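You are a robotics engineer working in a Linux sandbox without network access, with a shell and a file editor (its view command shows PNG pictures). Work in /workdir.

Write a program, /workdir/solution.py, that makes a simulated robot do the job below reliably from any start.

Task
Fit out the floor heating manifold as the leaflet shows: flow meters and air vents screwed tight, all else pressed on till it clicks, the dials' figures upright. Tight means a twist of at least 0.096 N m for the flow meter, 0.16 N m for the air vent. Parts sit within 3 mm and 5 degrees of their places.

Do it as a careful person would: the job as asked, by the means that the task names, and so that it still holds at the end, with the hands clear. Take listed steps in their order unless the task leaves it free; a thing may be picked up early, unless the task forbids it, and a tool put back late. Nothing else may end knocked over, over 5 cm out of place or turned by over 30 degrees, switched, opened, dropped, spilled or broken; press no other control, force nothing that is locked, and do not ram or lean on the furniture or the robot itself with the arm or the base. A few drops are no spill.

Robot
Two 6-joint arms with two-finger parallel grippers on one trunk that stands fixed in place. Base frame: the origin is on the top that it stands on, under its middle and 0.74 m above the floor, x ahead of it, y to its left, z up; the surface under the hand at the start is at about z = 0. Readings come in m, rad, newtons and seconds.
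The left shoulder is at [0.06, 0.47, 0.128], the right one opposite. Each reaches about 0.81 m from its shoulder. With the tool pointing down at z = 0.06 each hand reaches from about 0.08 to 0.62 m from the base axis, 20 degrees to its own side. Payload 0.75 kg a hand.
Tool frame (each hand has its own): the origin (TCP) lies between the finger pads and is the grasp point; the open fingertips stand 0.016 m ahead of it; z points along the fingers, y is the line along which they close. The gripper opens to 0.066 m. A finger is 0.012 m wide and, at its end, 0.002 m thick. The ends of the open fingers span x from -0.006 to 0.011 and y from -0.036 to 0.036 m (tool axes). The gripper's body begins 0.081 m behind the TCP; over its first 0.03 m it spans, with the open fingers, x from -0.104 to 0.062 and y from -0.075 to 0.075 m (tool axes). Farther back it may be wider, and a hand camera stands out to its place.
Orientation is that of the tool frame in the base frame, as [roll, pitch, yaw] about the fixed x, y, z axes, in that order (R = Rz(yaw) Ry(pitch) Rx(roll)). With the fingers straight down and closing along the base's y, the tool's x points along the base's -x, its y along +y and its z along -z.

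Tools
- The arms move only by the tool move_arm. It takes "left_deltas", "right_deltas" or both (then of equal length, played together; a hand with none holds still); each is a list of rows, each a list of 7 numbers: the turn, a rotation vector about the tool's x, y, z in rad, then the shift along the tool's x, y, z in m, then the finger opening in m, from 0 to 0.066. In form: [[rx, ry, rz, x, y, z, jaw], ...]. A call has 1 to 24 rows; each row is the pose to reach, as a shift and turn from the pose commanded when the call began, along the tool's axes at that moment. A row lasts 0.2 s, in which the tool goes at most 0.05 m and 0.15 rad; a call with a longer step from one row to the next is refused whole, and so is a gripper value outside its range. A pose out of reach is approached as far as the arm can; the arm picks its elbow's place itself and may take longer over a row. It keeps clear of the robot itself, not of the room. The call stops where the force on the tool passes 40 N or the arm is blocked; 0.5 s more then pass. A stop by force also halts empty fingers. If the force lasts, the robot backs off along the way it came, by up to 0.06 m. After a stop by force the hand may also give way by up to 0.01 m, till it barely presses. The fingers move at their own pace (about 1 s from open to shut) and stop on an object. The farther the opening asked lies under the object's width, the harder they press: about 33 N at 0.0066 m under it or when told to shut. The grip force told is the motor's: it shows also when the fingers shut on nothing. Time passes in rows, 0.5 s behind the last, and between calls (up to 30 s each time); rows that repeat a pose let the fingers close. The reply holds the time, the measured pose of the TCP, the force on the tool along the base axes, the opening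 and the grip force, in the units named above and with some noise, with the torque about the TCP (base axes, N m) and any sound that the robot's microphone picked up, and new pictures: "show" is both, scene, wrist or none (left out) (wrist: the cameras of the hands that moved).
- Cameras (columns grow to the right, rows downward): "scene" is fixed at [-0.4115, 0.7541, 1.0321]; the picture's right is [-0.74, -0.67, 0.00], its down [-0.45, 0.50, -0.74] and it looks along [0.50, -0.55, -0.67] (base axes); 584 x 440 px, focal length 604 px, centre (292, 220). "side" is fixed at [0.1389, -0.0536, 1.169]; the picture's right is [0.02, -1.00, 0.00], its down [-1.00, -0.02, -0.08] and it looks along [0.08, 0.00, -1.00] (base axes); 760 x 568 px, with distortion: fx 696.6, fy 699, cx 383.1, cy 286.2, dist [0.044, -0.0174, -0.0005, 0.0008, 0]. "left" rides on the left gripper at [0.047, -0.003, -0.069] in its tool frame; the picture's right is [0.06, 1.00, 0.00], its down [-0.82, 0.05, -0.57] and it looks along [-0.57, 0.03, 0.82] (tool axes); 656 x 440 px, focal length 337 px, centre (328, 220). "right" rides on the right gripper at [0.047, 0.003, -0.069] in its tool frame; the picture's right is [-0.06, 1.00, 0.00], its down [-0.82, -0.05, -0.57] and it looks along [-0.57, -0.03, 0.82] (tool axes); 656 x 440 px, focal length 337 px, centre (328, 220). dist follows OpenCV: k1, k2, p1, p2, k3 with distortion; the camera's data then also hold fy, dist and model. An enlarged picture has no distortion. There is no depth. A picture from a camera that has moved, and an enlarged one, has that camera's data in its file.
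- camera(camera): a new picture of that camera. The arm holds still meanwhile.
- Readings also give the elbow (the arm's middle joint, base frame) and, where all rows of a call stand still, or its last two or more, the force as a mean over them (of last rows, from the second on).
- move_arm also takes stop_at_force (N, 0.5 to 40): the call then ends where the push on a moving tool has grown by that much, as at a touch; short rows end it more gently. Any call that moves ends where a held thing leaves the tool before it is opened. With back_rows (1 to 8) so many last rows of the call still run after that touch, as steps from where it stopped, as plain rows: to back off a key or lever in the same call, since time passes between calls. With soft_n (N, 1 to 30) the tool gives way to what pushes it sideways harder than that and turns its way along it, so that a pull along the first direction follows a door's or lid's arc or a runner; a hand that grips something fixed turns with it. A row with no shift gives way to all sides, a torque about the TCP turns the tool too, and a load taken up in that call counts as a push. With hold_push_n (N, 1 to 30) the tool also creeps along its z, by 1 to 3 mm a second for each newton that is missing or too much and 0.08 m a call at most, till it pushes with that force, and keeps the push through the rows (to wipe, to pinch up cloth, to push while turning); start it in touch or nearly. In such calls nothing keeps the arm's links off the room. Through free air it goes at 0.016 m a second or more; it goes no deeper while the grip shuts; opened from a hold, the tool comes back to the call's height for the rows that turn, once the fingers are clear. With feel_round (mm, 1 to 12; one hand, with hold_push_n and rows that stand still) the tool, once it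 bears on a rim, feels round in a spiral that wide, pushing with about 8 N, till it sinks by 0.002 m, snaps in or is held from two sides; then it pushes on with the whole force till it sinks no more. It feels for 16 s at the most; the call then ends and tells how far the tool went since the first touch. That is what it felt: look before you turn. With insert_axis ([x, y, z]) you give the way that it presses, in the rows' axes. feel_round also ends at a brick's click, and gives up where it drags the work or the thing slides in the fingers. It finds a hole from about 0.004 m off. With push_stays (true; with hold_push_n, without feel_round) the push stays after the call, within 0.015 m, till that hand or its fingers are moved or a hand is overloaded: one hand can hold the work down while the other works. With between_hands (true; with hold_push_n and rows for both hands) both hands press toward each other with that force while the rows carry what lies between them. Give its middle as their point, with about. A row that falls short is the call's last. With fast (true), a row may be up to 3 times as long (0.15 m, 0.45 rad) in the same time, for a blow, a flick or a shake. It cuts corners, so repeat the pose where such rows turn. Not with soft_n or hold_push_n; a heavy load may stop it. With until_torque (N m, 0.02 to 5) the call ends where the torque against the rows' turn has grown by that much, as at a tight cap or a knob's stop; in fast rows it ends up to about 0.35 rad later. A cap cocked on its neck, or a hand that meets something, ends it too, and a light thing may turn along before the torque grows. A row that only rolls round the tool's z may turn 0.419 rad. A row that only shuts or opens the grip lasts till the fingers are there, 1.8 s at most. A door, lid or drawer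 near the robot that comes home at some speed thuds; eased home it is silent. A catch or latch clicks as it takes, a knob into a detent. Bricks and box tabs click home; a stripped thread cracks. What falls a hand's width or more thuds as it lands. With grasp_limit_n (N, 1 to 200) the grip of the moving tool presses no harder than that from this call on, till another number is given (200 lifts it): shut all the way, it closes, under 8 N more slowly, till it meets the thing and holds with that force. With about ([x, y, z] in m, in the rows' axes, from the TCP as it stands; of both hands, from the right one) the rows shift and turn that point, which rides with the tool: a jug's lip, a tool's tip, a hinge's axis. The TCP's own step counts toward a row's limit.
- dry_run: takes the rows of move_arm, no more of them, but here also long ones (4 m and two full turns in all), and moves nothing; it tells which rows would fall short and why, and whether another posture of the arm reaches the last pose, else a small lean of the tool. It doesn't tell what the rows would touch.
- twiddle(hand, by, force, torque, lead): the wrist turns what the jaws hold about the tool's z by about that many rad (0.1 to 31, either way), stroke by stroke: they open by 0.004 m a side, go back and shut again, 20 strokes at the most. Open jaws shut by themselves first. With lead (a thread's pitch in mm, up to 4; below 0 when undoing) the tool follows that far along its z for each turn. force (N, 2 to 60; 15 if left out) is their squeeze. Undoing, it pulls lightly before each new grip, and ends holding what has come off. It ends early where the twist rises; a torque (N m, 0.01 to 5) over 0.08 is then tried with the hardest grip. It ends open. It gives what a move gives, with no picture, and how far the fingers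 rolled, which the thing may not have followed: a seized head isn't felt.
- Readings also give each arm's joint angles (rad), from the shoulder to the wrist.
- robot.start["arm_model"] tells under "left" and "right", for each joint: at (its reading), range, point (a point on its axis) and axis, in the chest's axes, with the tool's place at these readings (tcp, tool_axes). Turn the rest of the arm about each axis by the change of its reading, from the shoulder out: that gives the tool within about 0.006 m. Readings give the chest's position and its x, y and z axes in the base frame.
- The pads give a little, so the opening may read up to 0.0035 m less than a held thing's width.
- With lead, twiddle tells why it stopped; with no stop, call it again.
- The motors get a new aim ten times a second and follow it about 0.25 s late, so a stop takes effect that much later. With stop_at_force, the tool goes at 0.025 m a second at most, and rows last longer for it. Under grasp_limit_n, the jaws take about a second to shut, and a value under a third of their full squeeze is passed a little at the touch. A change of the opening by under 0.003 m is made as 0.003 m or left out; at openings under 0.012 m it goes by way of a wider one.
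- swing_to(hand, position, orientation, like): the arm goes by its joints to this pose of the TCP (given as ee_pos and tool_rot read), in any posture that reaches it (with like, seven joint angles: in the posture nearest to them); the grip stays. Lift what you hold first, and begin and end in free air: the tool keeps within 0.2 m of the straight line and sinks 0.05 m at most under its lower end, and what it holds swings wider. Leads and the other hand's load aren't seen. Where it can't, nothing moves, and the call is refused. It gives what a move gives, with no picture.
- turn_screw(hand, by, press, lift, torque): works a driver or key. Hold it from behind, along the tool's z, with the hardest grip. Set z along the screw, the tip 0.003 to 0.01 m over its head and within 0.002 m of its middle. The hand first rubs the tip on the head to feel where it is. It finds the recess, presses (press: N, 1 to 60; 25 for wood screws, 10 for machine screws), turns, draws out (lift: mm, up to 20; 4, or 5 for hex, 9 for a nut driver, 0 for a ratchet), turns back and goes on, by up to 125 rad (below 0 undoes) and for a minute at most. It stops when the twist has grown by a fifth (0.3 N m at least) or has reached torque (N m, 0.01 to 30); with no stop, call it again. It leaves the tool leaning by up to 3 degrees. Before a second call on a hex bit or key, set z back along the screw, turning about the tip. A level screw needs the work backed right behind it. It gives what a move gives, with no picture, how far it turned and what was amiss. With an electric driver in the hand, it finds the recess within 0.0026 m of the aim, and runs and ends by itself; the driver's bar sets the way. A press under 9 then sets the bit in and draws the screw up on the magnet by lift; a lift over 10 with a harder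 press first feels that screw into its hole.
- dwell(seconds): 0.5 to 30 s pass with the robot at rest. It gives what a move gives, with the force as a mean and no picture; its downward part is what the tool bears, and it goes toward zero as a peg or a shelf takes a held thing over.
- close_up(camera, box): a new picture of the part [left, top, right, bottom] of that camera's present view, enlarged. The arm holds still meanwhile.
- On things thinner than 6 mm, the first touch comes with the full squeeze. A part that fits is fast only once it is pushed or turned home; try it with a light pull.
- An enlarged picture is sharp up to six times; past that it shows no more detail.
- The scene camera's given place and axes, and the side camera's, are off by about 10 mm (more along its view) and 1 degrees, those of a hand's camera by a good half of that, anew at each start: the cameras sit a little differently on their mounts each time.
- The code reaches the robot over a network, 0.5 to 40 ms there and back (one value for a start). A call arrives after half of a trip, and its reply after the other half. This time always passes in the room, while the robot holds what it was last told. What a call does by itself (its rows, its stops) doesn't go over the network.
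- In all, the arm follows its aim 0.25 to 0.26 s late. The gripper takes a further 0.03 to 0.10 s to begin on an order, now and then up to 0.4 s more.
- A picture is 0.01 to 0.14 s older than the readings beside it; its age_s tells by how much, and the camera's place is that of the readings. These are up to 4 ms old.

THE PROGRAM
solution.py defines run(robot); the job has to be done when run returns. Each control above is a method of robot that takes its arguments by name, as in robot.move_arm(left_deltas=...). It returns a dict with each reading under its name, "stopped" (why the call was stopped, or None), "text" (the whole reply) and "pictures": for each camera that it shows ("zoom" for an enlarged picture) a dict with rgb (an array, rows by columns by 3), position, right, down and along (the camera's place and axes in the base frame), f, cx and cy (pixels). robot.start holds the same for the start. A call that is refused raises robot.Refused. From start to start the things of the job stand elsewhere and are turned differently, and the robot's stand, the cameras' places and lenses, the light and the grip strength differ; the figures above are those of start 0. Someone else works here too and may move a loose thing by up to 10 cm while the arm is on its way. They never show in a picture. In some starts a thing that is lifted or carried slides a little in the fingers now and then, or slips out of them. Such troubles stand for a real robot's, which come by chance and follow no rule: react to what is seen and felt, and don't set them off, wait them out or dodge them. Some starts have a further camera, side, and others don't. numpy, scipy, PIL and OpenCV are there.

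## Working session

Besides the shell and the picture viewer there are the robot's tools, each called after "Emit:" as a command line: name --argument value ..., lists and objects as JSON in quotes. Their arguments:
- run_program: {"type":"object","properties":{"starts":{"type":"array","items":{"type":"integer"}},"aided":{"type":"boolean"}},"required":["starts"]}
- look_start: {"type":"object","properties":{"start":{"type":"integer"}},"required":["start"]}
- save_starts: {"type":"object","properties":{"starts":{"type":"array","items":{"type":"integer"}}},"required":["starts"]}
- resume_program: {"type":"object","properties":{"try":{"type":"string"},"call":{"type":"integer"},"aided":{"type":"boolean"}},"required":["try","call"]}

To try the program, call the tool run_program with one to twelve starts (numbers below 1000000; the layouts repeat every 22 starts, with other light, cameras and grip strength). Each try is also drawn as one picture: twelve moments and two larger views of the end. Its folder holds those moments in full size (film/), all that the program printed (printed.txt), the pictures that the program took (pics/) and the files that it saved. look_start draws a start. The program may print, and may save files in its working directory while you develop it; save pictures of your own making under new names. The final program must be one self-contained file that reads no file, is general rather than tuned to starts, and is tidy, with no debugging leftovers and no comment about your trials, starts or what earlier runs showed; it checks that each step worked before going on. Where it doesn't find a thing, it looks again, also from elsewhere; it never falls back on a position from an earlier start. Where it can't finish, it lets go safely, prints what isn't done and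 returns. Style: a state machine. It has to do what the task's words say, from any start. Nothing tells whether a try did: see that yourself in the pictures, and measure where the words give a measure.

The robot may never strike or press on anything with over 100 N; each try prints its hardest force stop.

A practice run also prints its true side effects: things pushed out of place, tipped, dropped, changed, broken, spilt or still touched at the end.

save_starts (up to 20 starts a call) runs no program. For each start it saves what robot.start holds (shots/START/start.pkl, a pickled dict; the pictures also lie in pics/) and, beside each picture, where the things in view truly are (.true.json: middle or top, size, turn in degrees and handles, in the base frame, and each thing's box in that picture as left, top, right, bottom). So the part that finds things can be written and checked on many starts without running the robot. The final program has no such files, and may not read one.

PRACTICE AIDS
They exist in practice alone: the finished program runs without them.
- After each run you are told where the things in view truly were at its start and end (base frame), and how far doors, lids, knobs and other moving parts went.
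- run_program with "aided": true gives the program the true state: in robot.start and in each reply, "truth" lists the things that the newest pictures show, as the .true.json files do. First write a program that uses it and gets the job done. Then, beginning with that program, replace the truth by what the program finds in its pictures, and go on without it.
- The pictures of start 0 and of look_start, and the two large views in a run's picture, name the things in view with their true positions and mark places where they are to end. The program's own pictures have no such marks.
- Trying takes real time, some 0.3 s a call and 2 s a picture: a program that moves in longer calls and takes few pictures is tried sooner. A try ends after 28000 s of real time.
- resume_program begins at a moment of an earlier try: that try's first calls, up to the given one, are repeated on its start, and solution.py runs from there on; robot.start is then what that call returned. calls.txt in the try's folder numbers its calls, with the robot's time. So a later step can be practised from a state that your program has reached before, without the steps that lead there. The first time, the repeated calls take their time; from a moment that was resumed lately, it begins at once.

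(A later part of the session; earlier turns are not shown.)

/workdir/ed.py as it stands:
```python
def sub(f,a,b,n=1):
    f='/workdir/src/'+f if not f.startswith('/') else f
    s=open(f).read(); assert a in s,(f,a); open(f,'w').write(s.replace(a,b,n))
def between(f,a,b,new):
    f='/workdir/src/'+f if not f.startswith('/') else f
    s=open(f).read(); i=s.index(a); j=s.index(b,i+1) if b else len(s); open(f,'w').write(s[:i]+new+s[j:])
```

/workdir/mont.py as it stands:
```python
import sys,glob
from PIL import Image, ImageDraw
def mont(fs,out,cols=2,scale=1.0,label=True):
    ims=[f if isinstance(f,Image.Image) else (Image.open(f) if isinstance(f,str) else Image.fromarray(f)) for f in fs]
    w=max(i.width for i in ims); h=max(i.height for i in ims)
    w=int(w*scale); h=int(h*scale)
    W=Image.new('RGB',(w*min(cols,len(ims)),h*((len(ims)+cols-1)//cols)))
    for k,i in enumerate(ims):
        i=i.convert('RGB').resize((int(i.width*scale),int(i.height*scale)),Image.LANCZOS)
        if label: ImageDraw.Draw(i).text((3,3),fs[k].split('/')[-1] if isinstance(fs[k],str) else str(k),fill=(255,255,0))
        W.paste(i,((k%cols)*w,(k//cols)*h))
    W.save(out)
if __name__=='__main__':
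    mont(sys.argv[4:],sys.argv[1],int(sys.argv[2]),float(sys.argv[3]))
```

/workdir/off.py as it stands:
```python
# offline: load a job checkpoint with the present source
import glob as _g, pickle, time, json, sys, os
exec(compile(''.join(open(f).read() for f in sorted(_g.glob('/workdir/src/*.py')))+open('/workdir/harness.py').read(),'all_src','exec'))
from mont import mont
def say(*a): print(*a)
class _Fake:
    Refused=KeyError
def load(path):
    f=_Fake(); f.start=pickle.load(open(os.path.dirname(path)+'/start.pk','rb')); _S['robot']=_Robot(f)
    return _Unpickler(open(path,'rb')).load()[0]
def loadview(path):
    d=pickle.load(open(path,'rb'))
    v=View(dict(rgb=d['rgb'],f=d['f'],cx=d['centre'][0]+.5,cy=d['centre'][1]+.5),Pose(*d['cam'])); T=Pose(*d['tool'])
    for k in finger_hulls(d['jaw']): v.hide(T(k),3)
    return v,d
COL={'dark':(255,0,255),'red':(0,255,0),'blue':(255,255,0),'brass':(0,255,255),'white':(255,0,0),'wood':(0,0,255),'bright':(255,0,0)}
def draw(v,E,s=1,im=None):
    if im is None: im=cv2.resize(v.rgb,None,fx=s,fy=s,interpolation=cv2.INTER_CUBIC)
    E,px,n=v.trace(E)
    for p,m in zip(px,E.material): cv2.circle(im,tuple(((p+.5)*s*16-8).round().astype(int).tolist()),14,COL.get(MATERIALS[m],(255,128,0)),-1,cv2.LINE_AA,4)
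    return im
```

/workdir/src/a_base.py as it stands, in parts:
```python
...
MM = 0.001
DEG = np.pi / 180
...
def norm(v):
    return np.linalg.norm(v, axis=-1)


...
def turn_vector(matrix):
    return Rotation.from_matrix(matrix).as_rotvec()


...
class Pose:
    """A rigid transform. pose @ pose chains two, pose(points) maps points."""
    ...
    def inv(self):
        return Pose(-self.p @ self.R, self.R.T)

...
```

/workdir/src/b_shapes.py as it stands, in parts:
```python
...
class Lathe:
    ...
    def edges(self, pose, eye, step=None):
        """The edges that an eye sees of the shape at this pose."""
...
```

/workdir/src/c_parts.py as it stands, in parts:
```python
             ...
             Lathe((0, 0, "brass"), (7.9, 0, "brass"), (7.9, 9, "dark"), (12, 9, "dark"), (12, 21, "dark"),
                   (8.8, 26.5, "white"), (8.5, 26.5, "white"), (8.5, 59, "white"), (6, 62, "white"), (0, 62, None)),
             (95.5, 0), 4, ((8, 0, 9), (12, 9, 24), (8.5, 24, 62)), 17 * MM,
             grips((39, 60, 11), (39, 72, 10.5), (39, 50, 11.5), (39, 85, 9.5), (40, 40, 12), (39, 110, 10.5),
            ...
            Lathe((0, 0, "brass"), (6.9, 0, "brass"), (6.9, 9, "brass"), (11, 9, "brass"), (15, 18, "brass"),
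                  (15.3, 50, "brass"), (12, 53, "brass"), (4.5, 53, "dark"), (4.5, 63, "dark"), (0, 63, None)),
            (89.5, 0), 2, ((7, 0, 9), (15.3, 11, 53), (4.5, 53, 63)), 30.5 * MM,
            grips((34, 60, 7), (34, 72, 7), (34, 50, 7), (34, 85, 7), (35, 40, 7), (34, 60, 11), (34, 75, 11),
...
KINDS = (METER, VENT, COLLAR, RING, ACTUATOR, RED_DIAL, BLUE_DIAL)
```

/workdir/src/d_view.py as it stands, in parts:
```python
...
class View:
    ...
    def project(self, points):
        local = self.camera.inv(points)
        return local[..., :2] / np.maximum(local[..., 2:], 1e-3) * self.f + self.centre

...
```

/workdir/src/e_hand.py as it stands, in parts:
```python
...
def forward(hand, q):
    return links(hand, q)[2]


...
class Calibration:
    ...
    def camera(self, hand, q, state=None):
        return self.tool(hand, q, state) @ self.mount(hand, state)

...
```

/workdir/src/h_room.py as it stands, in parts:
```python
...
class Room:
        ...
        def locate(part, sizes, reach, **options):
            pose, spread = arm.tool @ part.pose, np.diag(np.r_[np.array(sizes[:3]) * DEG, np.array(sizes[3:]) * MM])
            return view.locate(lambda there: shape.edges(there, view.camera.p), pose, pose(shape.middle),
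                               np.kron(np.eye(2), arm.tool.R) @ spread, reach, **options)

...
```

Emit:
run_program --starts '[16,39,62,85]' --aided true

```text
start 16: the program ran to its end; ended at 296 s after 173 calls; force stops 0; side effects: none; picture: runs/021_start16/film.png
truly, at the start (base frame, m): flow meter middle [0.451, 0.186, 0.011], turned -98.0 degrees; locking collar middle [0.116, -0.031, 0.008], turned -101.0 degrees; adapter ring middle [0.074, -0.319, 0.006], turned 125.0 degrees; valve actuator middle [0.233, -0.341, 0.026], turned 80.0 degrees; flow meter middle [0.384, -0.065, 0.011], turned 86.0 degrees; locking collar middle [0.516, -0.321, 0.008], turned -2.0 degrees; adapter ring middle [0.489, -0.422, 0.006], turned 80.0 degrees; valve actuator middle [0.412, -0.266, 0.026], turned 47.0 degrees; flow meter middle [0.472, 0.379, 0.011], turned 72.0 degrees; locking collar middle [0.261, -0.538, 0.008], turned 45.0 degrees; adapter ring middle [0.327, -0.277, 0.006], turned 139.0 degrees; valve actuator middle [0.416, -0.174, 0.026], turned -146.0 degrees; flow meter middle [0.375, 0.169, 0.011], turned 14.0 degrees; locking collar middle [0.44, 0.004, 0.008], turned 61.0 degrees; adapter ring middle [0.397, -0.354, 0.006], turned 17.0 degrees; valve actuator middle [0.094, -0.172, 0.026], turned -122.0 degrees
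truly, at the end (base frame, m): flow meter middle [0.315, -0.045, 0.135], turned 160.0 degrees; locking collar middle [0.116, -0.031, 0.008], turned -101.0 degrees; adapter ring middle [0.074, -0.319, 0.006], turned 125.0 degrees; valve actuator middle [0.233, -0.341, 0.026], turned 80.0 degrees; flow meter middle [0.384, -0.065, 0.011], turned 86.0 degrees; locking collar middle [0.516, -0.321, 0.008], turned -2.0 degrees; adapter ring middle [0.489, -0.422, 0.006], turned 80.0 degrees; valve actuator middle [0.412, -0.266, 0.026], turned 47.0 degrees; flow meter middle [0.472, 0.379, 0.011], turned 72.0 degrees; locking collar middle [0.261, -0.538, 0.008], turned 45.0 degrees; adapter ring middle [0.327, -0.277, 0.006], turned 139.0 degrees; valve actuator middle [0.416, -0.174, 0.026], turned -146.0 degrees; flow meter middle [0.375, 0.169, 0.011], turned 14.0 degrees; locking collar middle [0.44, 0.004, 0.008], turned 61.0 degrees; adapter ring middle [0.397, -0.354, 0.006], turned 17.0 degrees; valve actuator middle [0.094, -0.172, 0.026], turned -122.0 degrees
Not done: flow meter 2, locking collar 2, locking collar 3

start 39: the program ran to its end; ended at 254 s after 180 calls; force stops 0; side effects: none; picture: runs/021_start39/film.png
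truly, at the start (base frame, m): flow meter middle [0.28, 0.248, 0.011], turned 53.0 degrees; locking collar middle [0.503, -0.021, 0.008], turned 42.0 degrees; adapter ring middle [0.22, -0.259, 0.006], turned -98.0 degrees; valve actuator middle [0.194, -0.437, 0.026], turned 41.0 degrees; flow meter middle [0.459, 0.208, 0.011], turned -76.0 degrees; locking collar middle [0.472, -0.154, 0.008], turned -53.0 degrees; adapter ring middle [0.513, -0.373, 0.006], turned 66.0 degrees; valve actuator middle [0.125, -0.298, 0.026], turned -152.0 degrees; flow meter middle [0.496, 0.321, 0.011], turned 51.0 degrees; locking collar middle [0.425, -0.265, 0.008], turned 96.0 degrees; adapter ring middle [0.138, 0.012, 0.006], turned -98.0 degrees; valve actuator middle [0.352, -0.342, 0.026], turned 52.0 degrees; flow meter middle [0.2, 0.408, 0.011], turned 52.0 degrees; locking collar middle [0.147, -0.188, 0.008], turned -165.0 degrees; adapter ring middle [0.375, -0.421, 0.006], turned 100.0 degrees; valve actuator middle [0.442, -0.4, 0.026], turned 148.0 degrees
truly, at the end (base frame, m): flow meter middle [0.28, 0.248, 0.011], turned 53.0 degrees; locking collar middle [0.503, -0.021, 0.008], turned 42.0 degrees; adapter ring middle [0.22, -0.259, 0.006], turned -98.0 degrees; valve actuator middle [0.194, -0.437, 0.026], turned 41.0 degrees; flow meter middle [0.459, 0.208, 0.011], turned -76.0 degrees; locking collar middle [0.472, -0.154, 0.008], turned -53.0 degrees; adapter ring middle [0.513, -0.373, 0.006], turned 66.0 degrees; valve actuator middle [0.125, -0.298, 0.026], turned -152.0 degrees; flow meter middle [0.496, 0.321, 0.011], turned 51.0 degrees; locking collar middle [0.425, -0.265, 0.008], turned 96.0 degrees; adapter ring middle [0.138, 0.012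, 0.006], turned -98.0 degrees; valve actuator middle [0.352, -0.342, 0.026], turned 52.0 degrees; flow meter middle [0.2, 0.408, 0.011], turned 52.0 degrees; locking collar middle [0.147, -0.188, 0.008], turned -165.0 degrees; adapter ring middle [0.375, -0.421, 0.006], turned 100.0 degrees; valve actuator middle [0.442, -0.4, 0.026], turned 148.0 degrees
The manifold is fitted out.

start 62: the program ran to its end; ended at 20 s after 18 calls; force stops 0; side effects: none; picture: runs/021_start62/film.png
truly, at the start (base frame, m): flow meter middle [0.088, 0.029, 0.011], turned -123.0 degrees; locking collar middle [0.454, -0.599, 0.008], turned -166.0 degrees; adapter ring middle [0.264, -0.447, 0.006], turned 134.0 degrees; valve actuator middle [0.427, -0.335, 0.026], turned 49.0 degrees; flow meter middle [0.461, -0.065, 0.011], turned 17.0 degrees; locking collar middle [0.417, -0.449, 0.008], turned -37.0 degrees; adapter ring middle [0.182, -0.442, 0.006], turned -113.0 degrees; valve actuator middle [0.329, -0.594, 0.026], turned 176.0 degrees; flow meter middle [0.118, 0.129, 0.011], turned -70.0 degrees; locking collar middle [0.292, -0.373, 0.008], turned -90.0 degrees; adapter ring middle [0.038, -0.2, 0.006], turned 35.0 degrees; valve actuator middle [0.516, -0.441, 0.026], turned -43.0 degrees; flow meter middle [0.193, 0.096, 0.011], turned 110.0 degrees; locking collar middle [0.441, -0.154, 0.008], turned -176.0 degrees; adapter ring middle [0.334, -0.466, 0.006], turned 180.0 degrees; valve actuator middle [0.429, -0.218, 0.026], turned 135.0 degrees
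truly, at the end (base frame, m): flow meter middle [0.088, 0.029, 0.011], turned -123.0 degrees; locking collar middle [0.454, -0.599, 0.008], turned -166.0 degrees; adapter ring middle [0.264, -0.447, 0.006], turned 134.0 degrees; valve actuator middle [0.427, -0.335, 0.026], turned 49.0 degrees; flow meter middle [0.461, -0.065, 0.011], turned 17.0 degrees; locking collar middle [0.417, -0.449, 0.008], turned -37.0 degrees; adapter ring middle [0.182, -0.442, 0.006], turned -113.0 degrees; valve actuator middle [0.329, -0.594, 0.026], turned 176.0 degrees; flow meter middle [0.118, 0.129, 0.011], turned -70.0 degrees; locking collar middle [0.292, -0.373, 0.008], turned -90.0 degrees; adapter ring middle [0.038, -0.2, 0.006], turned 35.0 degrees; valve actuator middle [0.516, -0.441, 0.026], turned -43.0 degrees; flow meter middle [0.193, 0.096, 0.011], turned 110.0 degrees; locking collar middle [0.441, -0.154, 0.008], turned -176.0 degrees; adapter ring middle [0.334, -0.466, 0.006], turned 180.0 degrees; valve actuator middle [0.429, -0.218, 0.026], turned 135.0 degrees
The manifold was not found.
Not done: red dial on the flow bar, blue dial on the return bar

start 85: the program ran to its end; ended at 155 s after 137 calls; force stops 0; side effects: none; picture: runs/021_start85/film.png
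truly, at the start (base frame, m): flow meter middle [0.205, 0.263, 0.011], turned 117.0 degrees; locking collar middle [0.669, -0.466, 0.008], turned -156.0 degrees; adapter ring middle [0.121, -0.225, 0.006], turned -60.0 degrees; valve actuator middle [0.298, -0.523, 0.026], turned -6.0 degrees; flow meter middle [0.189, 0.14, 0.011], turned 75.0 degrees; locking collar middle [0.518, -0.21, 0.008], turned -156.0 degrees; adapter ring middle [0.349, -0.35, 0.006], turned -60.0 degrees; valve actuator middle [0.479, -0.406, 0.026], turned 99.0 degrees; flow meter middle [0.271, 0.276, 0.011], turned 13.0 degrees; locking collar middle [0.572, -0.402, 0.008], turned 169.0 degrees; adapter ring middle [0.241, -0.587, 0.006], turned 28.0 degrees; valve actuator middle [0.645, -0.392, 0.026], turned 134.0 degrees; flow meter middle [0.194, 0.091, 0.011], turned -180.0 degrees; locking collar middle [0.524, -0.117, 0.008], turned 89.0 degrees; adapter ring middle [0.515, -0.272, 0.006], turned 23.0 degrees; valve actuator middle [0.392, -0.57, 0.026], turned -176.0 degrees
truly, at the end (base frame, m): flow meter middle [0.205, 0.263, 0.011], turned 117.0 degrees; locking collar middle [0.669, -0.466, 0.008], turned -156.0 degrees; adapter ring middle [0.315, -0.045, 0.104], turned -79.0 degrees; valve actuator middle [0.298, -0.523, 0.026], turned -6.0 degrees; flow meter middle [0.189, 0.14, 0.011], turned 75.0 degrees; locking collar middle [0.518, -0.21, 0.008], turned -156.0 degrees; adapter ring middle [0.349, -0.35, 0.006], turned -60.0 degrees; valve actuator middle [0.315, -0.045, 0.128], turned 149.0 degrees; flow meter middle [0.271, 0.276, 0.011], turned 13.0 degrees; locking collar middle [0.572, -0.402, 0.008], turned 169.0 degrees; adapter ring middle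 [0.241, -0.587, 0.006], turned 28.0 degrees; valve actuator middle [0.315, -0.195, 0.128], turned 174.0 degrees; flow meter middle [0.194, 0.091, 0.011], turned -180.0 degrees; locking collar middle [0.524, -0.117, 0.008], turned 89.0 degrees; adapter ring middle [0.315, -0.195, 0.104], turned 34.0 degrees; valve actuator middle [0.392, -0.57, 0.026], turned -176.0 degrees
The manifold is fitted out.
```

```bash
cd /workdir; cat runs/021_start62/dev.txt | cut -c1-150; echo; grep -v "look\|scan" runs/021_start16/dev.txt | cut -c1-170 | head -90
```

```text
0 #0 LOCATE 
5 #5     look r free
7 #7     look r free
10 #9     look r free
12 #11     look r free
13 #13     look r free
15 #15     look r free
17 #17     look r 0.72 861 [  2.3   3.   -1.3 -77.  -63.2   3.5]
17 #17 FINISH 
20 #18 {'troute': 0, 'tfollow': 0, 'tlook': 2} cpu 3

0 #0 LOCATE 
28 #24 PLAN 
28 #24   pick ('left', 'flow meter [185. 207.  11.] tilt 96 d6.3', 'lean 72', 'spin 180', 'score 4.8')
28 #24 APPROACH 
42 #26 GRASP 
47 #31       line z 20.8 [ 0.6 -0.2  0.2] F [-2.4  1.2  0.6]
49 #34     held True 0.78/0.84 69 slid [ 0.3 -1.4  0.1  0.7  0.2  0.1] mid [-5.3  0.2 14.6] lean 72.1 -0.6 jaw 14.2
49 #34 CARRY 
54 #36     held True 0.81/0.86 67 slid [ 0.7 -0.3  0.  -0.1  0.2 -0.4] mid [-5.2  0.1 14.3] lean 72.4 -0.6 jaw 14.2
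54 #36 INSERT flow meter 3
57 #41     held True 0.77/0.80 67 slid [ 0.8 -0.3  0.  -0.1  0.1 -0.5] mid [-5.   0.3 13.8] lean 72.1 -0.4 jaw 14.2
60 #43       sink off [-3.8  3.2] rim +0.0 depth -1.4 at [-5.1  2.2] F [-4.   6.3  7.7]
68 #52       sink off [-0.  0.] rim +1.4 depth 4.7 at [ 0.2 -0.3] F [-0.7  3.9  5.2]
68 #52 RELEASE 
71 #56     seated flow meter 3 True 0.74 140 [ 0.8 -0.3  0.  -0.  -0.3  5.2]
71 #56 PLAN 
71 #56 SCREW flow meter 3
71 #56     strokes left lean -22 angle 110
71 #56     strokes right lean 0 angle 330
78 #59     seated flow meter 3 True 0.81 132 [ 0.8 -0.7  0.  -0.7 -0.7 -0.2]
84 #65       turn 90 twist -0.04 z 150.3 jaw 14.6 F [-0.8 -2.2 -1.8] T [-4.  1. -4.]
86 #66       turn 80 twist 0.00 z 154.7 jaw 14.6 F [-1.4 -2.7 -1.1] T [-5.  9.  1.]
88 #67       turn 80 twist 0.03 z 151.4 jaw 14.6 F [0.  0.9 1. ] T [4. 0. 3.]
89 #68       turn 80 twist -0.02 z 151.3 jaw 14.6 F [ 0.  -0.9  0.7] T [-6.  8. -1.]
97 #73       turn 90 twist 0.07 z 148.5 jaw 14.6 F [-3.6 -6.7 -1.4] T [ 29. -16.   4.]
99 #74       turn 80 twist 0.02 z 148.1 jaw 14.6 F [-3.5 -6.5  0.8] T [ 0. 34.  3.]
100 #75       turn 80 twist -0.00 z 147.7 jaw 14.6 F [-0.6  0.   0.2] T [-3. 25.  1.]
102 #76       turn 80 twist -0.00 z 147.3 jaw 14.6 F [ 1.3  2.8 -3.9] T [-13.  16.   1.]
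110 #81       turn 90 twist 0.04 z 145.7 jaw 14.6 F [-3.8 -7.3 -7.9] T [24.  5.  3.]
112 #82       turn 80 twist 0.04 z 145.6 jaw 14.6 F [-2.5 -4.8 -7.9] T [-13.  29.   6.]
113 #83       turn 80 twist 0.05 z 145.3 jaw 14.6 F [-0.8 -1.9 -8. ] T [ 8. 29.  5.]
115 #84       turn 80 twist 0.04 z 144.8 jaw 14.6 F [  1.5   2.  -12.6] T [ 3. 23.  5.]
123 #89       turn 90 twist 0.03 z 145.3 jaw 14.6 F [-3.6 -4.6 -2.6] T [9. 9. 3.]
125 #90       turn 80 twist 0.03 z 145.2 jaw 14.6 F [-4.3 -7.8 -8.9] T [18. 19.  2.]
126 #91       turn 80 twist 0.01 z 144.8 jaw 14.6 F [-2.1 -3.7 -6. ] T [ 1. 34.  2.]
128 #92       turn 80 twist 0.03 z 144.5 jaw 14.6 F [ -3.1  -5.  -11.6] T [18. 13.  2.]
134 #96     seated flow meter 3 True 0.86 110 [ 1.3 -1.3  0.  -0.5 -0.7 -3.9]
134 #96 PLAN 
134 #96   pick None
134 #96 SEARCH 
141 #99 PLAN 
141 #99   pick None
141 #99 SEARCH 
145 #101 PLAN 
145 #101   pick None
145 #101 SEARCH 
149 #103 PLAN 
149 #103   pick None
149 #103 SEARCH 
156 #106 PLAN 
156 #106   pick None
156 #106 SEARCH 
158 #108 PLAN 
158 #108   pick None
158 #108 SEARCH 
164 #111 PLAN 
164 #111   pick None
164 #111 SEARCH 
171 #114 PLAN 
171 #114   pick None
171 #114 SEARCH 
174 #116 PLAN 
174 #116   pick None
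174 #116 SEARCH 
179 #119 PLAN 
179 #119   pick None
179 #119 SEARCH 
183 #121 PLAN 
183 #121   pick None
183 #121 SEARCH 
190 #124 PLAN 
190 #124   pick None
190 #124 SEARCH 
195 #126 PLAN 
195 #126   pick None
195 #126 SEARCH 
200 #128 PLAN 
200 #128   pick None
200 #128 SEARCH 
209 #131 PLAN 
209 #131   pick None
209 #131 SEARCH 
215 #134 PLAN 
215 #134   pick None
215 #134 SEARCH 
220 #136 PLAN 
220 #136   pick None
220 #136 SEARCH 
226 #139 PLAN 
226 #139   pick None
```

```bash
cd /workdir; grep -v "look\|scan\|PLAN\|CARRY\|APPROACH" runs/021_start39/dev.txt | cut -c1-150 | head -80; grep -A3 -B3 "#59 " runs/021_start16/dev.txt | cut -c1-150
```

```text
0 #0 LOCATE 
20 #16   pick ('left', 'air vent [ 60. 404.  15.] tilt 90 d8.4', 'lean -60', 'spin 0', 'score 5.3')
34 #18 GRASP 
37 #22       line z 20.3 [0.  0.3 0.2] F [0.1 0.3 2.5]
39 #25     held True 0.78/0.82 116 slid [-4.1  0.3 -0.   0.   0.1  1.4] mid [4.  0.  7.8] lean -60.4 -0.1 jaw 28.9
46 #28     held True 0.64/0.74 116 slid [ 3.6 -1.3 -0.   0.4  1.1  0.3] mid [ 4.3 -0.   7.7] lean -60.4 -0.1 jaw 28.9
46 #28 INSERT air vent on the flow bar
48 #31     held True 0.68/0.72 116 slid [ 3.9 -1.4  0.   0.6  1.6  0. ] mid [ 3.8 -0.   7.9] lean -60.4 -0.0 jaw 28.9
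54 #37       sink off [ 4.7 -1.7] rim +0.0 depth -0.2 at [ 5.7 -4.1] F [ 3.9 -0.8  9. ]
62 #46       sink off [0. 0.] rim +0.2 depth 5.8 at [ 1.2 -1.2] F [0.3 1.9 5.9]
62 #46 RELEASE 
65 #50     seated air vent on the flow bar True 0.72 132 [ 0.7 -0.2  0.   0.9 -1.1  3. ]
65 #50 SCREW air vent on the flow bar
65 #50     strokes left lean -32 angle 50
65 #50     strokes right lean 0 angle 320
72 #53     seated air vent on the flow bar True 0.80 138 [-0.1  0.  -0.   0.   0.   2.8]
76 #56       turn 80 twist 0.01 z 149.7 jaw 28.9 F [-0.1  0.1 -1.7] T [ 4. 13.  1.]
77 #57       turn 80 twist 0.04 z 149.4 jaw 28.9 F [ 5.4  5.7 -0.5] T [-1. 20.  4.]
79 #58       turn 80 twist 0.02 z 149.0 jaw 28.9 F [-1.  -0.6 -8.7] T [ 11. -33.   2.]
80 #59       turn 80 twist 0.04 z 148.9 jaw 28.9 F [5.  5.7 0.7] T [-1. 29.  4.]
88 #64       turn 80 twist 0.06 z 149.2 jaw 28.6 F [-2.7 -2.8 -4.4] T [-9. -4.  5.]
90 #65       turn 80 twist 0.04 z 149.2 jaw 28.6 F [ 1.4  1.  -5.1] T [-1. -9.  4.]
92 #66       turn 80 twist -0.01 z 148.6 jaw 28.6 F [ 5.   5.3 -1.9] T [ -5. -12.  -1.]
93 #67       turn 80 twist 0.06 z 148.3 jaw 28.6 F [ 0.1 -0.3 -3.1] T [ 10. -24.   6.]
102 #72       turn 80 twist 0.06 z 148.5 jaw 28.6 F [-4.2 -3.9 -0.3] T [ 17. -17.   7.]
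103 #73       turn 80 twist 0.04 z 148.4 jaw 28.6 F [2.  2.6 1.7] T [-12.   0.   3.]
105 #74       turn 80 twist 0.04 z 148.0 jaw 28.6 F [2.4 3.  0.1] T [-39.  18.   2.]
106 #75       turn 80 twist 0.04 z 147.8 jaw 28.6 F [-1.2 -0.1 -4.3] T [-4. -2.  4.]
114 #80       turn 80 twist 0.01 z 145.2 jaw 28.9 F [-2.8 -2.7 -0.8] T [34. -8.  3.]
116 #81       turn 80 twist 0.58 z 145.2 jaw 28.9 F [4.4 4.9 0.7] T [-14.   9.  57.]
118 #82       turn 80 twist 0.31 z 145.5 jaw 28.9 F [ 1.   0.3 -0.1] T [ 4. -6. 31.]
119 #83       turn 80 twist 0.60 z 147.4 jaw 24.8 F [ 15.6  19.3 -15.4] T [26. 15. 63.]
127 #88       turn 80 twist 0.38 z 147.2 jaw 28.9 F [3.3 4.6 5.3] T [-15.   3.  37.]
129 #89       turn 80 twist 0.57 z 147.0 jaw 28.9 F [1.3 1.1 0.1] T [-2.  5. 57.]
130 #90       turn 80 twist 0.26 z 147.2 jaw 28.9 F [-0.1  1.4 -0.3] T [ 6. -1. 26.]
132 #91       turn 80 twist 0.74 z 148.3 jaw 21.4 F [21.5 26.8 -5.1] T [ 3. 39. 77.]
138 #95     seated air vent on the flow bar True 0.74 138 [ 0.   0.   0.  -0.1 -0.1 -1.4]
138 #95   pick ('left', 'air vent [132. 114.  15.] tilt 90 d5.2', 'lean -60', 'spin 0', 'score 5.2')
145 #98 GRASP 
149 #102       line z 20.3 [ 0.2  0.  -1.9] F [1.2 0.3 1.5]
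152 #105     held True 0.68/0.76 114 slid [-3.2  1.9  0.  -0.  -0.   1.3] mid [5.  0.  5.8] lean -60.0 0.4 jaw 28.6
157 #107     held True 0.62/0.70 112 slid [-1.1 -5.7 -0.   1.1 -0.2  0.3] mid [ 4.1  0.  10.2] lean -59.6 0.6 jaw 28.6
157 #107 INSERT air vent on the return bar
159 #110     held True 0.59/0.68 112 slid [-1.  -7.2 -0.1  4.1 -0.8 -0.9] mid [4.3 0.1 7.4] lean -60.6 0.6 jaw 28.6
162 #113       sink off [0.9 4.9] rim +0.0 depth -0.1 at [1.4 4.1] F [-1.4  6.2  6.4]
168 #120       sink off [0. 0.] rim +0.1 depth -0.1 at [ 0.5 -1.8] F [-1.9 -0.9  6.4]
174 #127       sink off [-1.3  0.2] rim +0.1 depth -0.1 at [-1.3 -1.3] F [-1.  -8.2  1. ]
184 #136       sink off [ 1.3 -0.2] rim +0.1 depth 5.7 at [ 3.8 -0.5] F [-1.2 -2.7  4.9]
184 #136 RELEASE 
187 #140     seated air vent on the return bar True 0.54 126 [ 0.7  1.6  0.   0.3  0.7 -0.9]
187 #140 SCREW air vent on the return bar
187 #140     strokes left lean -32 angle 110
187 #140     strokes right lean 0 angle 330
195 #143     seated air vent on the return bar True 0.71 139 [-0.   0.  -0.   0.2 -0.2  2.3]
200 #148       turn 90 twist 0.03 z 135.5 jaw 28.6 F [-1.6 -3.7  0.2] T [-10.  32.   3.]
202 #149       turn 80 twist 0.02 z 135.3 jaw 28.6 F [ 2.1  3.2 -2.2] T [  0. -19.   2.]
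203 #150       turn 80 twist 0.03 z 135.1 jaw 28.6 F [ 0.9  1.2 -4.8] T [ 13. -28.   3.]
205 #151       turn 80 twist 0.05 z 134.9 jaw 28.6 F [-0.7 -1.5 -1.2] T [ 18. -34.   5.]
213 #156       turn 90 twist 0.01 z 133.9 jaw 28.9 F [-1.3 -0.1 -4.5] T [-16.  17.   1.]
214 #157       turn 80 twist 0.02 z 133.6 jaw 28.9 F [ 2.   2.8 -7.9] T [  5. -17.   2.]
216 #158       turn 80 twist 0.05 z 133.1 jaw 28.9 F [ 0.8  2.7 -7.3] T [ 13. -19.   5.]
218 #159       turn 80 twist 0.04 z 133.1 jaw 28.9 F [ 0.9  3.8 -4.8] T [ -6. -18.   3.]
226 #164       turn 90 twist 0.02 z 133.0 jaw 28.9 F [-1.2 -2.8  0.7] T [14. -8.  2.]
228 #165       turn 80 twist 0.05 z 132.6 jaw 28.9 F [2.1 2.6 0.4] T [-15.  -8.   4.]
229 #166       turn 80 twist 0.06 z 132.4 jaw 28.9 F [ 1.6  4.2 -4.4] T [-15.   4.   5.]
231 #167       turn 80 twist 0.03 z 132.2 jaw 28.9 F [ 1.7  2.4 -7.6] T [12.  3.  4.]
239 #172       turn 90 twist 0.18 z 131.3 jaw 28.6 F [ 0.8  1.6 -0.2] T [-12.   5.  18.]
240 #173       turn 80 twist 0.26 z 132.3 jaw 28.9 F [-1.2 -1.4  0.8] T [ 3. -6. 26.]
242 #174       turn 80 twist 0.50 z 131.9 jaw 28.9 F [1.8 1.6 5. ] T [-18.   4.  49.]
244 #175       turn 80 twist 0.36 z 132.5 jaw 28.9 F [1.2 2.  0.4] T [ 10. -11.  36.]
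250 #179     seated air vent on the return bar True 0.71 140 [ 0.   0.4  0.  -0.7 -0.3 -1.8]
250 #179 FINISH 
71 #56 SCREW flow meter 3
71 #56     strokes left lean -22 angle 110
71 #56     strokes right lean 0 angle 330
78 #59     look r 0.88 353 [ 0.2  0.3  0.   1.  -0.9 -1.5]
78 #59     seated flow meter 3 True 0.81 132 [ 0.8 -0.7  0.  -0.7 -0.7 -0.2]
84 #65       turn 90 twist -0.04 z 150.3 jaw 14.6 F [-0.8 -2.2 -1.8] T [-4.  1. -4.]
86 #66       turn 80 twist 0.00 z 154.7 jaw 14.6 F [-1.4 -2.7 -1.1] T [-5.  9.  1.]
88 #67       turn 80 twist 0.03 z 151.4 jaw 14.6 F [0.  0.9 1. ] T [4. 0. 3.]
```

```bash
cd /workdir; grep -v "look\|scan\|PLAN\|CARRY\|APPROACH\|GRASP\|line z" runs/021_start85/dev.txt | cut -c1-150 | head -70
```

```text
0 #0 LOCATE 
21 #18   pick ('right', 'adapter ring [-245. -106.    6.] tilt 0 d9.3', 'lean -0', 'spin 80', 'score 3.9')
47 #28     held True 0.96/0.96 118 slid [ 0.3  0.3 -7.  -0.   0.  -0.1] mid [2.3 0.3 9.8] lean 1.0 0.1 jaw 34.2
49 #30     held True 0.96/0.96 118 slid [ 0.3 -0.1 -7.2  0.   0.1 -0.1] mid [ 1.6  0.  11.2] lean 0.7 0.1 jaw 34.1
49 #30 INSERT adapter ring 1
52 #34     held True 0.94/0.94 122 slid [ 0.1 -0.2 -0.   0.   0.  -0.1] mid [ 1.5  0.  11.9] lean 0.7 0.1 jaw 34.1
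59 #42       sink off [-0.  0.] rim +0.0 depth 7.5 at [ 0.1 -0.1] F [0.4 0.5 2.2]
59 #42 PRESS 
60 #43       press 14 z 100.9 [-0.   0.  -0.  -0.  -0.2 -1.3] F [1.  0.5 7.5]
61 #44       press 26 z 99.6 [ 0.1 -0.2 -0.  -0.2 -0.3 -0.2] F [-0.9  0.6 16.7]
63 #45       ! move_arm ['heard: snap']
63 #45       press 38 z 99.5 [ 0.  -0.1 -0.  -0.2 -0.5 -1.2] F [ 0.6  0.6 22.3]
63 #45 RELEASE 
66 #49     seated adapter ring 1 True 0.73 122 [-1.1  0.9  0.   0.1 -0.1 -0.1]
66 #49   pick ('right', 'adapter ring [ 149. -151.    6.] tilt 0 d9.6', 'lean -0', 'spin 40', 'score 3.9')
76 #59     held True 0.96/0.97 121 slid [-0.2 -0.4  7.2  0.   0.  -0.1] mid [2.7 0.2 9.9] lean 0.5 0.0 jaw 33.9
79 #61     held True 0.91/0.92 119 slid [ 0.2 -0.1 -7.2  0.   0.  -0.1] mid [ 2.6  0.1 11. ] lean 0.5 0.1 jaw 33.9
79 #61 INSERT adapter ring 4
82 #66     held True 0.86/0.89 122 slid [ 0.4 -0.2 -7.1  0.1  0.1 -0.2] mid [ 2.5  0.1 11. ] lean 0.4 0.1 jaw 33.9
89 #74       sink off [-0.  0.] rim +0.0 depth 9.2 at [ 0.2 -0.2] F [-0.7 -0.5  6.7]
89 #74 PRESS 
90 #75       press 14 z 99.2 [ 0.3 -0.3 -0.1 -0.  -0.1 -0.1] F [-0.4  0.7 14.3]
91 #76       ! move_arm ['heard: snap']
91 #76       press 26 z 99.0 [ 0.3 -0.1  0.  -0.1  0.2 -0.8] F [-1.7 -1.5 16.5]
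91 #76 RELEASE 
94 #80     seated adapter ring 4 True 0.73 121 [-1.6  0.9 -0.   0.1  0.1  0. ]
94 #80   pick ('right', 'valve actuator [ 115. -286.   26.] tilt 0 d8.1', 'lean -0', 'spin 10', 'score 6.0')
103 #90     held True 0.69/0.70 215 slid [-0.   0.   0.1 -0.  -0.   0. ] mid [2.4 0.4 8.2] lean 0.2 0.1 jaw 42.2
107 #92     held True 0.65/0.65 216 slid [-0. -0. -0.  0. -0.  0.] mid [2.4 0.5 8. ] lean 0.4 0.1 jaw 42.2
107 #92 INSERT valve actuator 1
110 #97     held True 0.63/0.63 215 slid [-0. -0. -0.  0. -0.  0.] mid [2.4 0.6 8.3] lean 0.3 0.0 jaw 42.2
114 #101       sink off [-0.  0.] rim +0.0 depth 4.9 at [0.2 0.1] F [0.3 2.6 8.4]
114 #101 PRESS 
116 #102       press 14 z 105.1 [ 0.2 -0.1  0.1 -0.1  0.   0.3] F [-0.9 -0.5 10.1]
117 #103       press 26 z 105.3 [ 0.2 -0.1  0.1 -0.1 -0.  -0.2] F [ 1.1  0.  15.3]
118 #104       press 38 z 105.1 [ 0.2 -0.3  0.2 -0.2 -0.2  0. ] F [ 1.5  1.7 23.5]
119 #105       ! move_arm ['heard: snap']
119 #105       press 50 z 105.1 [ 0.1 -0.2  0.2 -0.4 -0.3 -1. ] F [ 2.3  3.6 34.3]
119 #105 RELEASE 
123 #109     seated valve actuator 1 True 0.73 243 [-0.2  0.2 -0.   0.1 -0.   0.2]
123 #109   pick ('right', 'valve actuator [ 279. -272.   26.] tilt 0 d2.6', 'lean -15', 'spin 10', 'score 2.1')
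136 #120     held True 0.83/0.83 208 slid [-0.  0.  0. -0. -0. -0.] mid [ 4.   0.3 10.2] lean -16.0 0.1 jaw 42.2
141 #122     held True 0.85/0.85 208 slid [-0.  0.  0. -0. -0. -0.] mid [ 4.   0.2 10. ] lean -16.0 0.1 jaw 42.2
141 #122 INSERT valve actuator 4
142 #125     held True 0.86/0.85 210 slid [ 0.1  0.1 -5.9 -0.   0.  -0. ] mid [ 4.   0.2 10. ] lean -16.0 0.1 jaw 42.2
146 #129       sink off [-0.  0.] rim +0.0 depth 6.6 at [ 0.3 -0. ] F [-0.2 -0.5  1.8]
146 #129 PRESS 
147 #130       press 14 z 103.4 [ 0.1 -0.  -0.   0.2  0.2 -0.6] F [ 0.2  0.4 14.9]
149 #131       press 26 z 102.9 [-0.  -0.2 -0.1 -0.   0.2  0. ] F [ 0.5 -0.5 20. ]
150 #132       ! move_arm ['heard: snap']
150 #132       press 38 z 102.9 [ 0.  -0.1 -0.2  0.1 -0.2 -0.9] F [ 3.5  3.3 23. ]
150 #132 RELEASE 
153 #136     seated valve actuator 4 True 0.74 244 [ 0.   0.1  0.   0.  -0.1  0.8]
153 #136 FINISH 
```

```bash
cd /workdir; cat > t39.py <<'EOF'
exec(open('off.py').read())
run=sys.argv[1]; a,b=map(int,sys.argv[2:4])
f=open(run+'/moves.pk','rb')
np.set_printoptions(precision=1,suppress=True)
while True:
    try: c,st,h,aims,q,F,T,jaw,clk=pickle.load(f)
    except EOFError: break
    if a<=c<=b:
        print(c,len(aims),'aim',forward(h,aims[-1]).p*1e3,'got',forward(h,q).p*1e3,'q',q/DEG,'lag',(aims[-1]-q)*1e3,'%.1f'%clk)
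EOF
python3 t39.py runs/021_start16 60 77; python3 mont.py v/a.png 4 .6 runs/021_start62/pics/*right.png 2>&1 | tail -1; ls runs/021_start62/pics | head -20
```

```text
60 3 aim [311.6 -48.  176.5] got [313.2 -50.1 160.4] q [  57.1   27.2   64.3    4.5   88.5 -163.3] lag [  5.5 -24.2 -14.   -1.1   4.3   9.3] 79.4
61 1 aim [312.  -45.3 170.6] got [311.3 -49.5 161. ] q [  57.3   27.2   64.2    4.5   88.7 -163. ] lag [  5.   -1.8 -28.9  -3.8   9.2   8.5] 80.1
62 1 aim [313.2 -43.9 171.9] got [312.8 -47.4 164. ] q [  57.3   27.7   62.8    4.5   89.5 -163. ] lag [  5.3  -5.6 -17.5  -5.7   0.1   8.6] 80.8
63 1 aim [311.2 -47.9 178.1] got [313.  -48.4 160.1] q [  57.4   27.7   63.5    4.1   89.  -162.9] lag [  3.6 -35.5  -1.8  -0.   -3.1   8. ] 81.5
64 1 aim [311.2 -47.9 178.1] got [313.  -48.7 159.7] q [  57.4   27.5   64.     4.1   88.5 -162.6] lag [  4.2 -31.3 -10.2  -0.4   5.    1.1] 82.7
65 5 aim [312.8 -46.2 174. ] got [313.  -49.6 161.8] q [ 57.1  27.5  63.6   4.6  89.2 -73. ] lag [  3.5 -12.7 -19.6   1.5   2.8   5.3] 84.2
66 5 aim [314.  -45.5 174.4] got [313.9 -46.8 166.2] q [57.3 27.5 62.7  4.3 89.2  7.1] lag [  2.1 -14.   -4.5  -2.   -4.5   3.4] 86.1
67 5 aim [312.2 -48.6 169.5] got [311.3 -48.6 162.9] q [57.4 27.4 63.5  4.4 89.2 86.9] lag [ -0.9 -13.1  -0.3  -1.5  -4.5   6. ] 87.6
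68 5 aim [314.4 -46.2 170.7] got [313.8 -47.5 162.8] q [ 57.3  27.6  63.2   4.2  88.9 167.1] lag [  0.1  -9.4 -10.8   0.8   1.5   3.5] 89.1
69 1 aim [314.4 -46.2 170.7] got [313.8 -47.9 162.8] q [ 57.3  27.6  63.2   4.2  89.  167.1] lag [ -0.2  -9.4 -10.8   2.4   0.2   2.8] 90.1
70 17 aim [311.5 -48.6 174.8] got [311.7 -49.2 158.7] q [  57.3   27.5   64.1    4.5   88.7 -162.9] lag [  0.1 -26.  -11.1   2.1   4.2  -6.2] 94.0
71 1 aim [314.4 -46.1 176. ] got [312.3 -48.8 159.9] q [  57.3   27.5   63.9    4.4   88.8 -163. ] lag [  0.1 -20.  -20.7  -1.9  -0.6  -2.8] 94.7
72 1 aim [314.4 -46.1 176. ] got [313.5 -48.6 160.3] q [  57.2   27.5   63.9    4.3   88.6 -163. ] lag [  0.8 -19.6 -20.    1.    2.7  -2.2] 95.9
73 5 aim [312.8 -46.1 172.4] got [313.5 -50.1 160. ] q [ 57.1  27.6  63.7   4.4  89.1 -73.2] lag [  4.3 -14.3 -17.5   3.4  -0.5   7.4] 97.4
74 5 aim [313.3 -45.5 175.4] got [311.9 -49.9 159.6] q [57.2 27.7 63.7  4.5 89.3  6.8] lag [  3.4 -23.6 -13.7  -2.  -13.4   8.6] 98.9
75 5 aim [313.9 -46.5 176.8] got [311.6 -48.6 159.3] q [57.4 27.7 63.7  4.4 89.  86.7] lag [ -0.1 -27.4 -13.4  -3.5  -7.3   9.2] 100.5
76 5 aim [313.9 -46.7 177.5] got [312.9 -48.3 158.8] q [ 57.3  27.7  63.9   4.4  88.6 166.5] lag [  0.4 -27.6 -16.7  -0.9   2.2  13. ] 102.0
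77 1 aim [313.9 -46.7 177.5] got [313.1 -48.3 159.1] q [ 57.3  27.6  63.9   4.3  88.5 167.1] lag [  0.4 -26.8 -17.    0.4   2.8   3. ] 103.0
000_left.json
000_left.png
000_right.json
000_right.png
000_scene.json
000_scene.png
000_side.json
000_side.png
005_right.json
005_right.png
008_right.json
008_right.png
010_right.json
010_right.png
012_right.json
012_right.png
015_right.json
015_right.png
017_right.json
017_right.png
```

View /workdir/v/a.png

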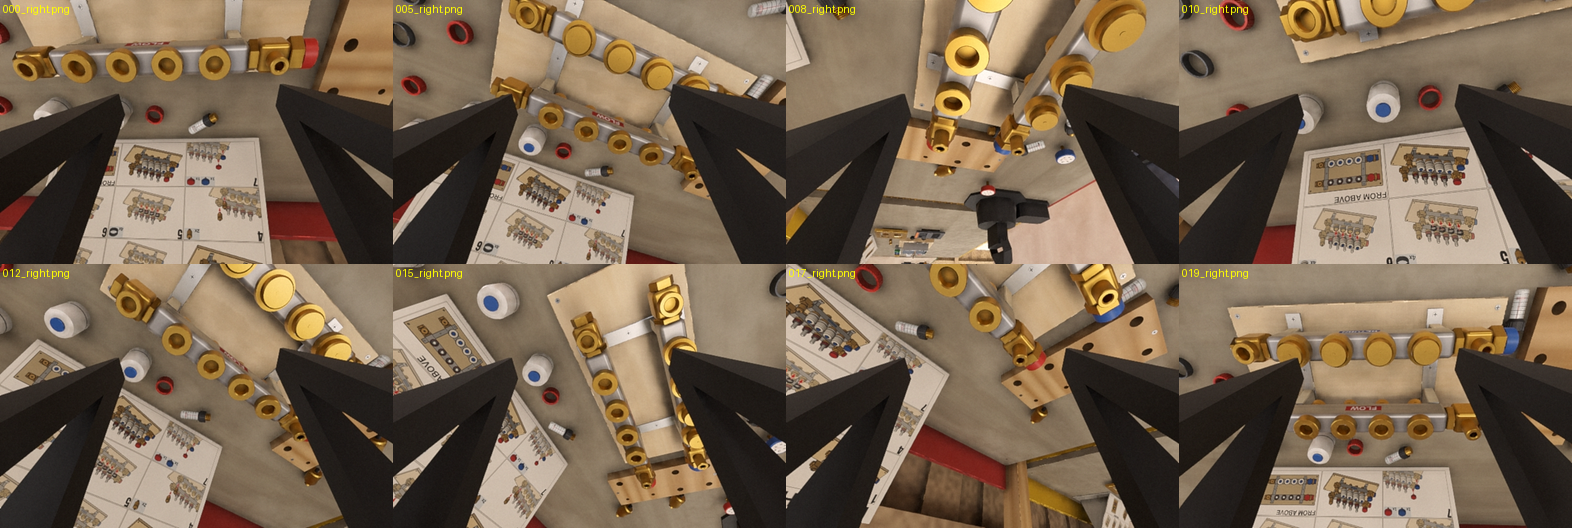

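```bash
cd /workdir; cat > t40.py <<'EOF'
exec(open('off.py').read())
out=[]
for a in sys.argv[1:]:
    v,d=loadview(a); T=Pose(*d['tool']); kind=next(k for k in KINDS if k.name==d['held'][0])
    job=load(sorted(f for f in _g.glob(os.path.dirname(a)+'/j*.pk') if f[-7:-3]>=a[-7:-3])[0])
    pose=T@Pose(*d['held'][1:]); sh=kind.shape
    sp=np.kron(np.eye(2),T.R)@np.diag([.7*DEG]*3+[2*MM,.6*MM,2*MM])
    f=v.locate(lambda t:sh.edges(t,v.camera.p),pose,pose(sh.middle),sp,16)
    S=3; im=draw(v,sh.edges(f.pose,v.camera.p),S); u,w=(v.project(f.pose(sh.middle))*S).astype(int)
    im=np.pad(im,((500,500),(500,500),(0,0))); out.append(im[w+500-400:w+500+400,u+500-270:u+500+270])
mont(out,'v/a.png',4,.9)
EOF
python3 t40.py runs/021_start39/v00{25,31}.pk runs/021_start39/v0110.pk runs/021_start16/v0041.pk
```

```text
(no output)
```

View /workdir/v/a.png

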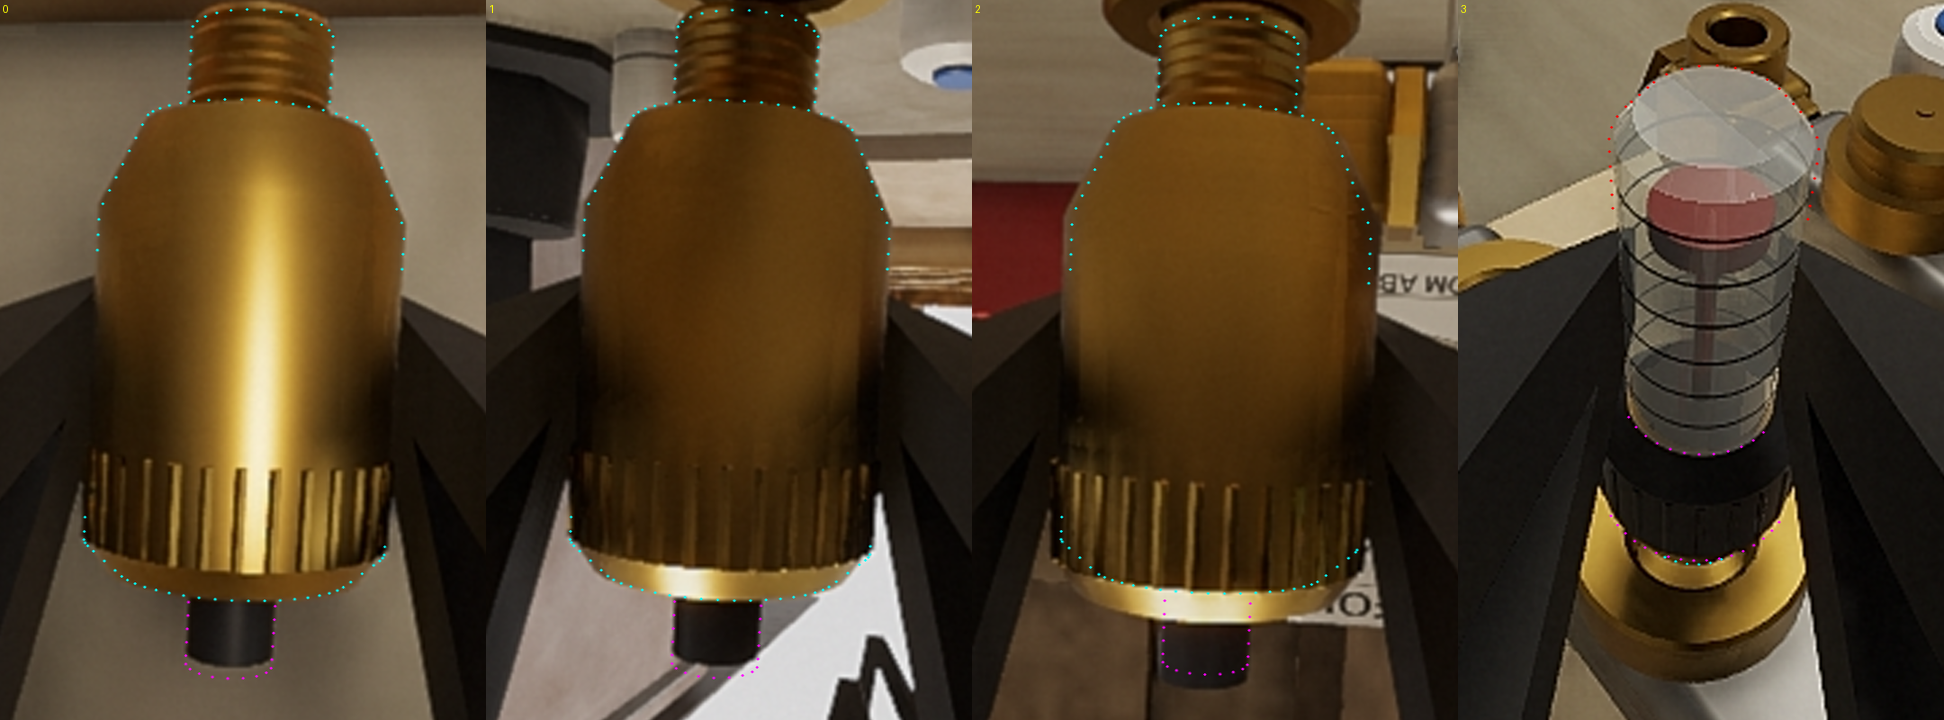

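```bash
cd /workdir; cat > e1.py <<'EOF'
from ed import *
sub('c_parts.py','''(8.8, 26.5, "white"), (8.5, 26.5, "white"), (8.5, 59, "white"), (6, 62, "white"), (0, 62, None)),''','''(8.8, 26.5, "white"), (8, 26.5, "white"), (8, 62, "white"), (0, 62, None)),''')
sub('c_parts.py','(8.5, 24, 62)), 17 * MM','(8, 24, 62)), 16 * MM')
sub('c_parts.py','''(15.3, 50, "brass"), (12, 53, "brass"), (4.5, 53, "dark"), (4.5, 63, "dark"), (0, 63, None)),''','''(15.1, 50, "brass"), (12, 53, "brass"), (4.5, 53, "dark"), (4.5, 62, "dark"), (0, 62, None)),''')
sub('c_parts.py','(4.5, 53, 63)), 30.5 * MM','(4.5, 53, 62)), 30 * MM')
EOF
python3 e1.py; cat > t41.py <<'EOF'
exec(open('off.py').read())
out=[]
for a in sys.argv[1:]:
    v,d=loadview(a); T=Pose(*d['tool'])
    if d['held']: kind=next(k for k in KINDS if k.name==d['held'][0]); pose=T@Pose(*d['held'][1:])
    else:
        n,p,R,_=min(d['loose'],key=lambda l:norm(l[1]-T(0.02*Z))); kind=next(k for k in KINDS if k.name==n); pose=Pose(p,R)
    sh=kind.shape
    sp=np.kron(np.eye(2),T.R)@np.diag([3*DEG]*3+[3*MM,2*MM,3*MM])
    f=v.locate(lambda t:sh.edges(t,v.camera.p),pose,pose(sh.middle),sp,16)
    print(a,'%.2f'%f.share,(T.inv@f.pose)(sh.middle)*1e3,(T.inv@pose)(sh.middle)*1e3,turn_vector((T.inv@f.pose).R@(T.inv@pose).R.T)/DEG)
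    S=3; im=draw(v,sh.edges(f.pose,v.camera.p),S); u,w=(v.project(f.pose(sh.middle))*S).astype(int)
    im=np.pad(im,((500,500),(500,500),(0,0))); out.append(im[w+500-400:w+500+400,u+500-200:u+500+200])
mont(out,'v/a.png',5,.95)
EOF
ls runs/021_start16/v*.pk | head -14 | tail -7 | xargs -n1 basename | xargs; ls runs/021_start39/v*.pk | xargs -n1 basename | xargs; python3 t41.py runs/021_start39/v0{025,105}.pk runs/021_start16/v00{34,56}.pk runs/021_start16/v002[89].pk
```

```text
v0020.pk v0022.pk v0024.pk v0026.pk v0028.pk v0034.pk v0036.pk
v0005.pk v0007.pk v0009.pk v0012.pk v0014.pk v0016.pk v0018.pk v0020.pk v0025.pk v0028.pk v0031.pk v0050.pk v0053.pk v0095.pk v0098.pk v0100.pk v0105.pk v0107.pk v0110.pk v0140.pk v0143.pk v0179.pk
runs/021_start39/v0025.pk 0.85 [4.4 0.  8.1] [4.8 0.  8.9] [-0.   1.   0.1]
runs/021_start39/v0105.pk 0.76 [5.4 0.  6.1] [5.6 0.  7. ] [ 0.4  0.9 -0.7]
runs/021_start16/v0034.pk 0.92 [-6.7  0.3 15.7] [-5. -0. 13.] [-0.2  1.2 -0.6]
runs/021_start16/v0056.pk 0.97 [-140.2  -64.2   71.5] [-139.8  -61.4   71.8] [-0.8 -0.3 -0.6]
runs/021_start16/v0028.pk 0.86 [-9.3  0.2 30.8] [-6.2 -0.2 27.9] [-0.2  1.9 -0.2]
```

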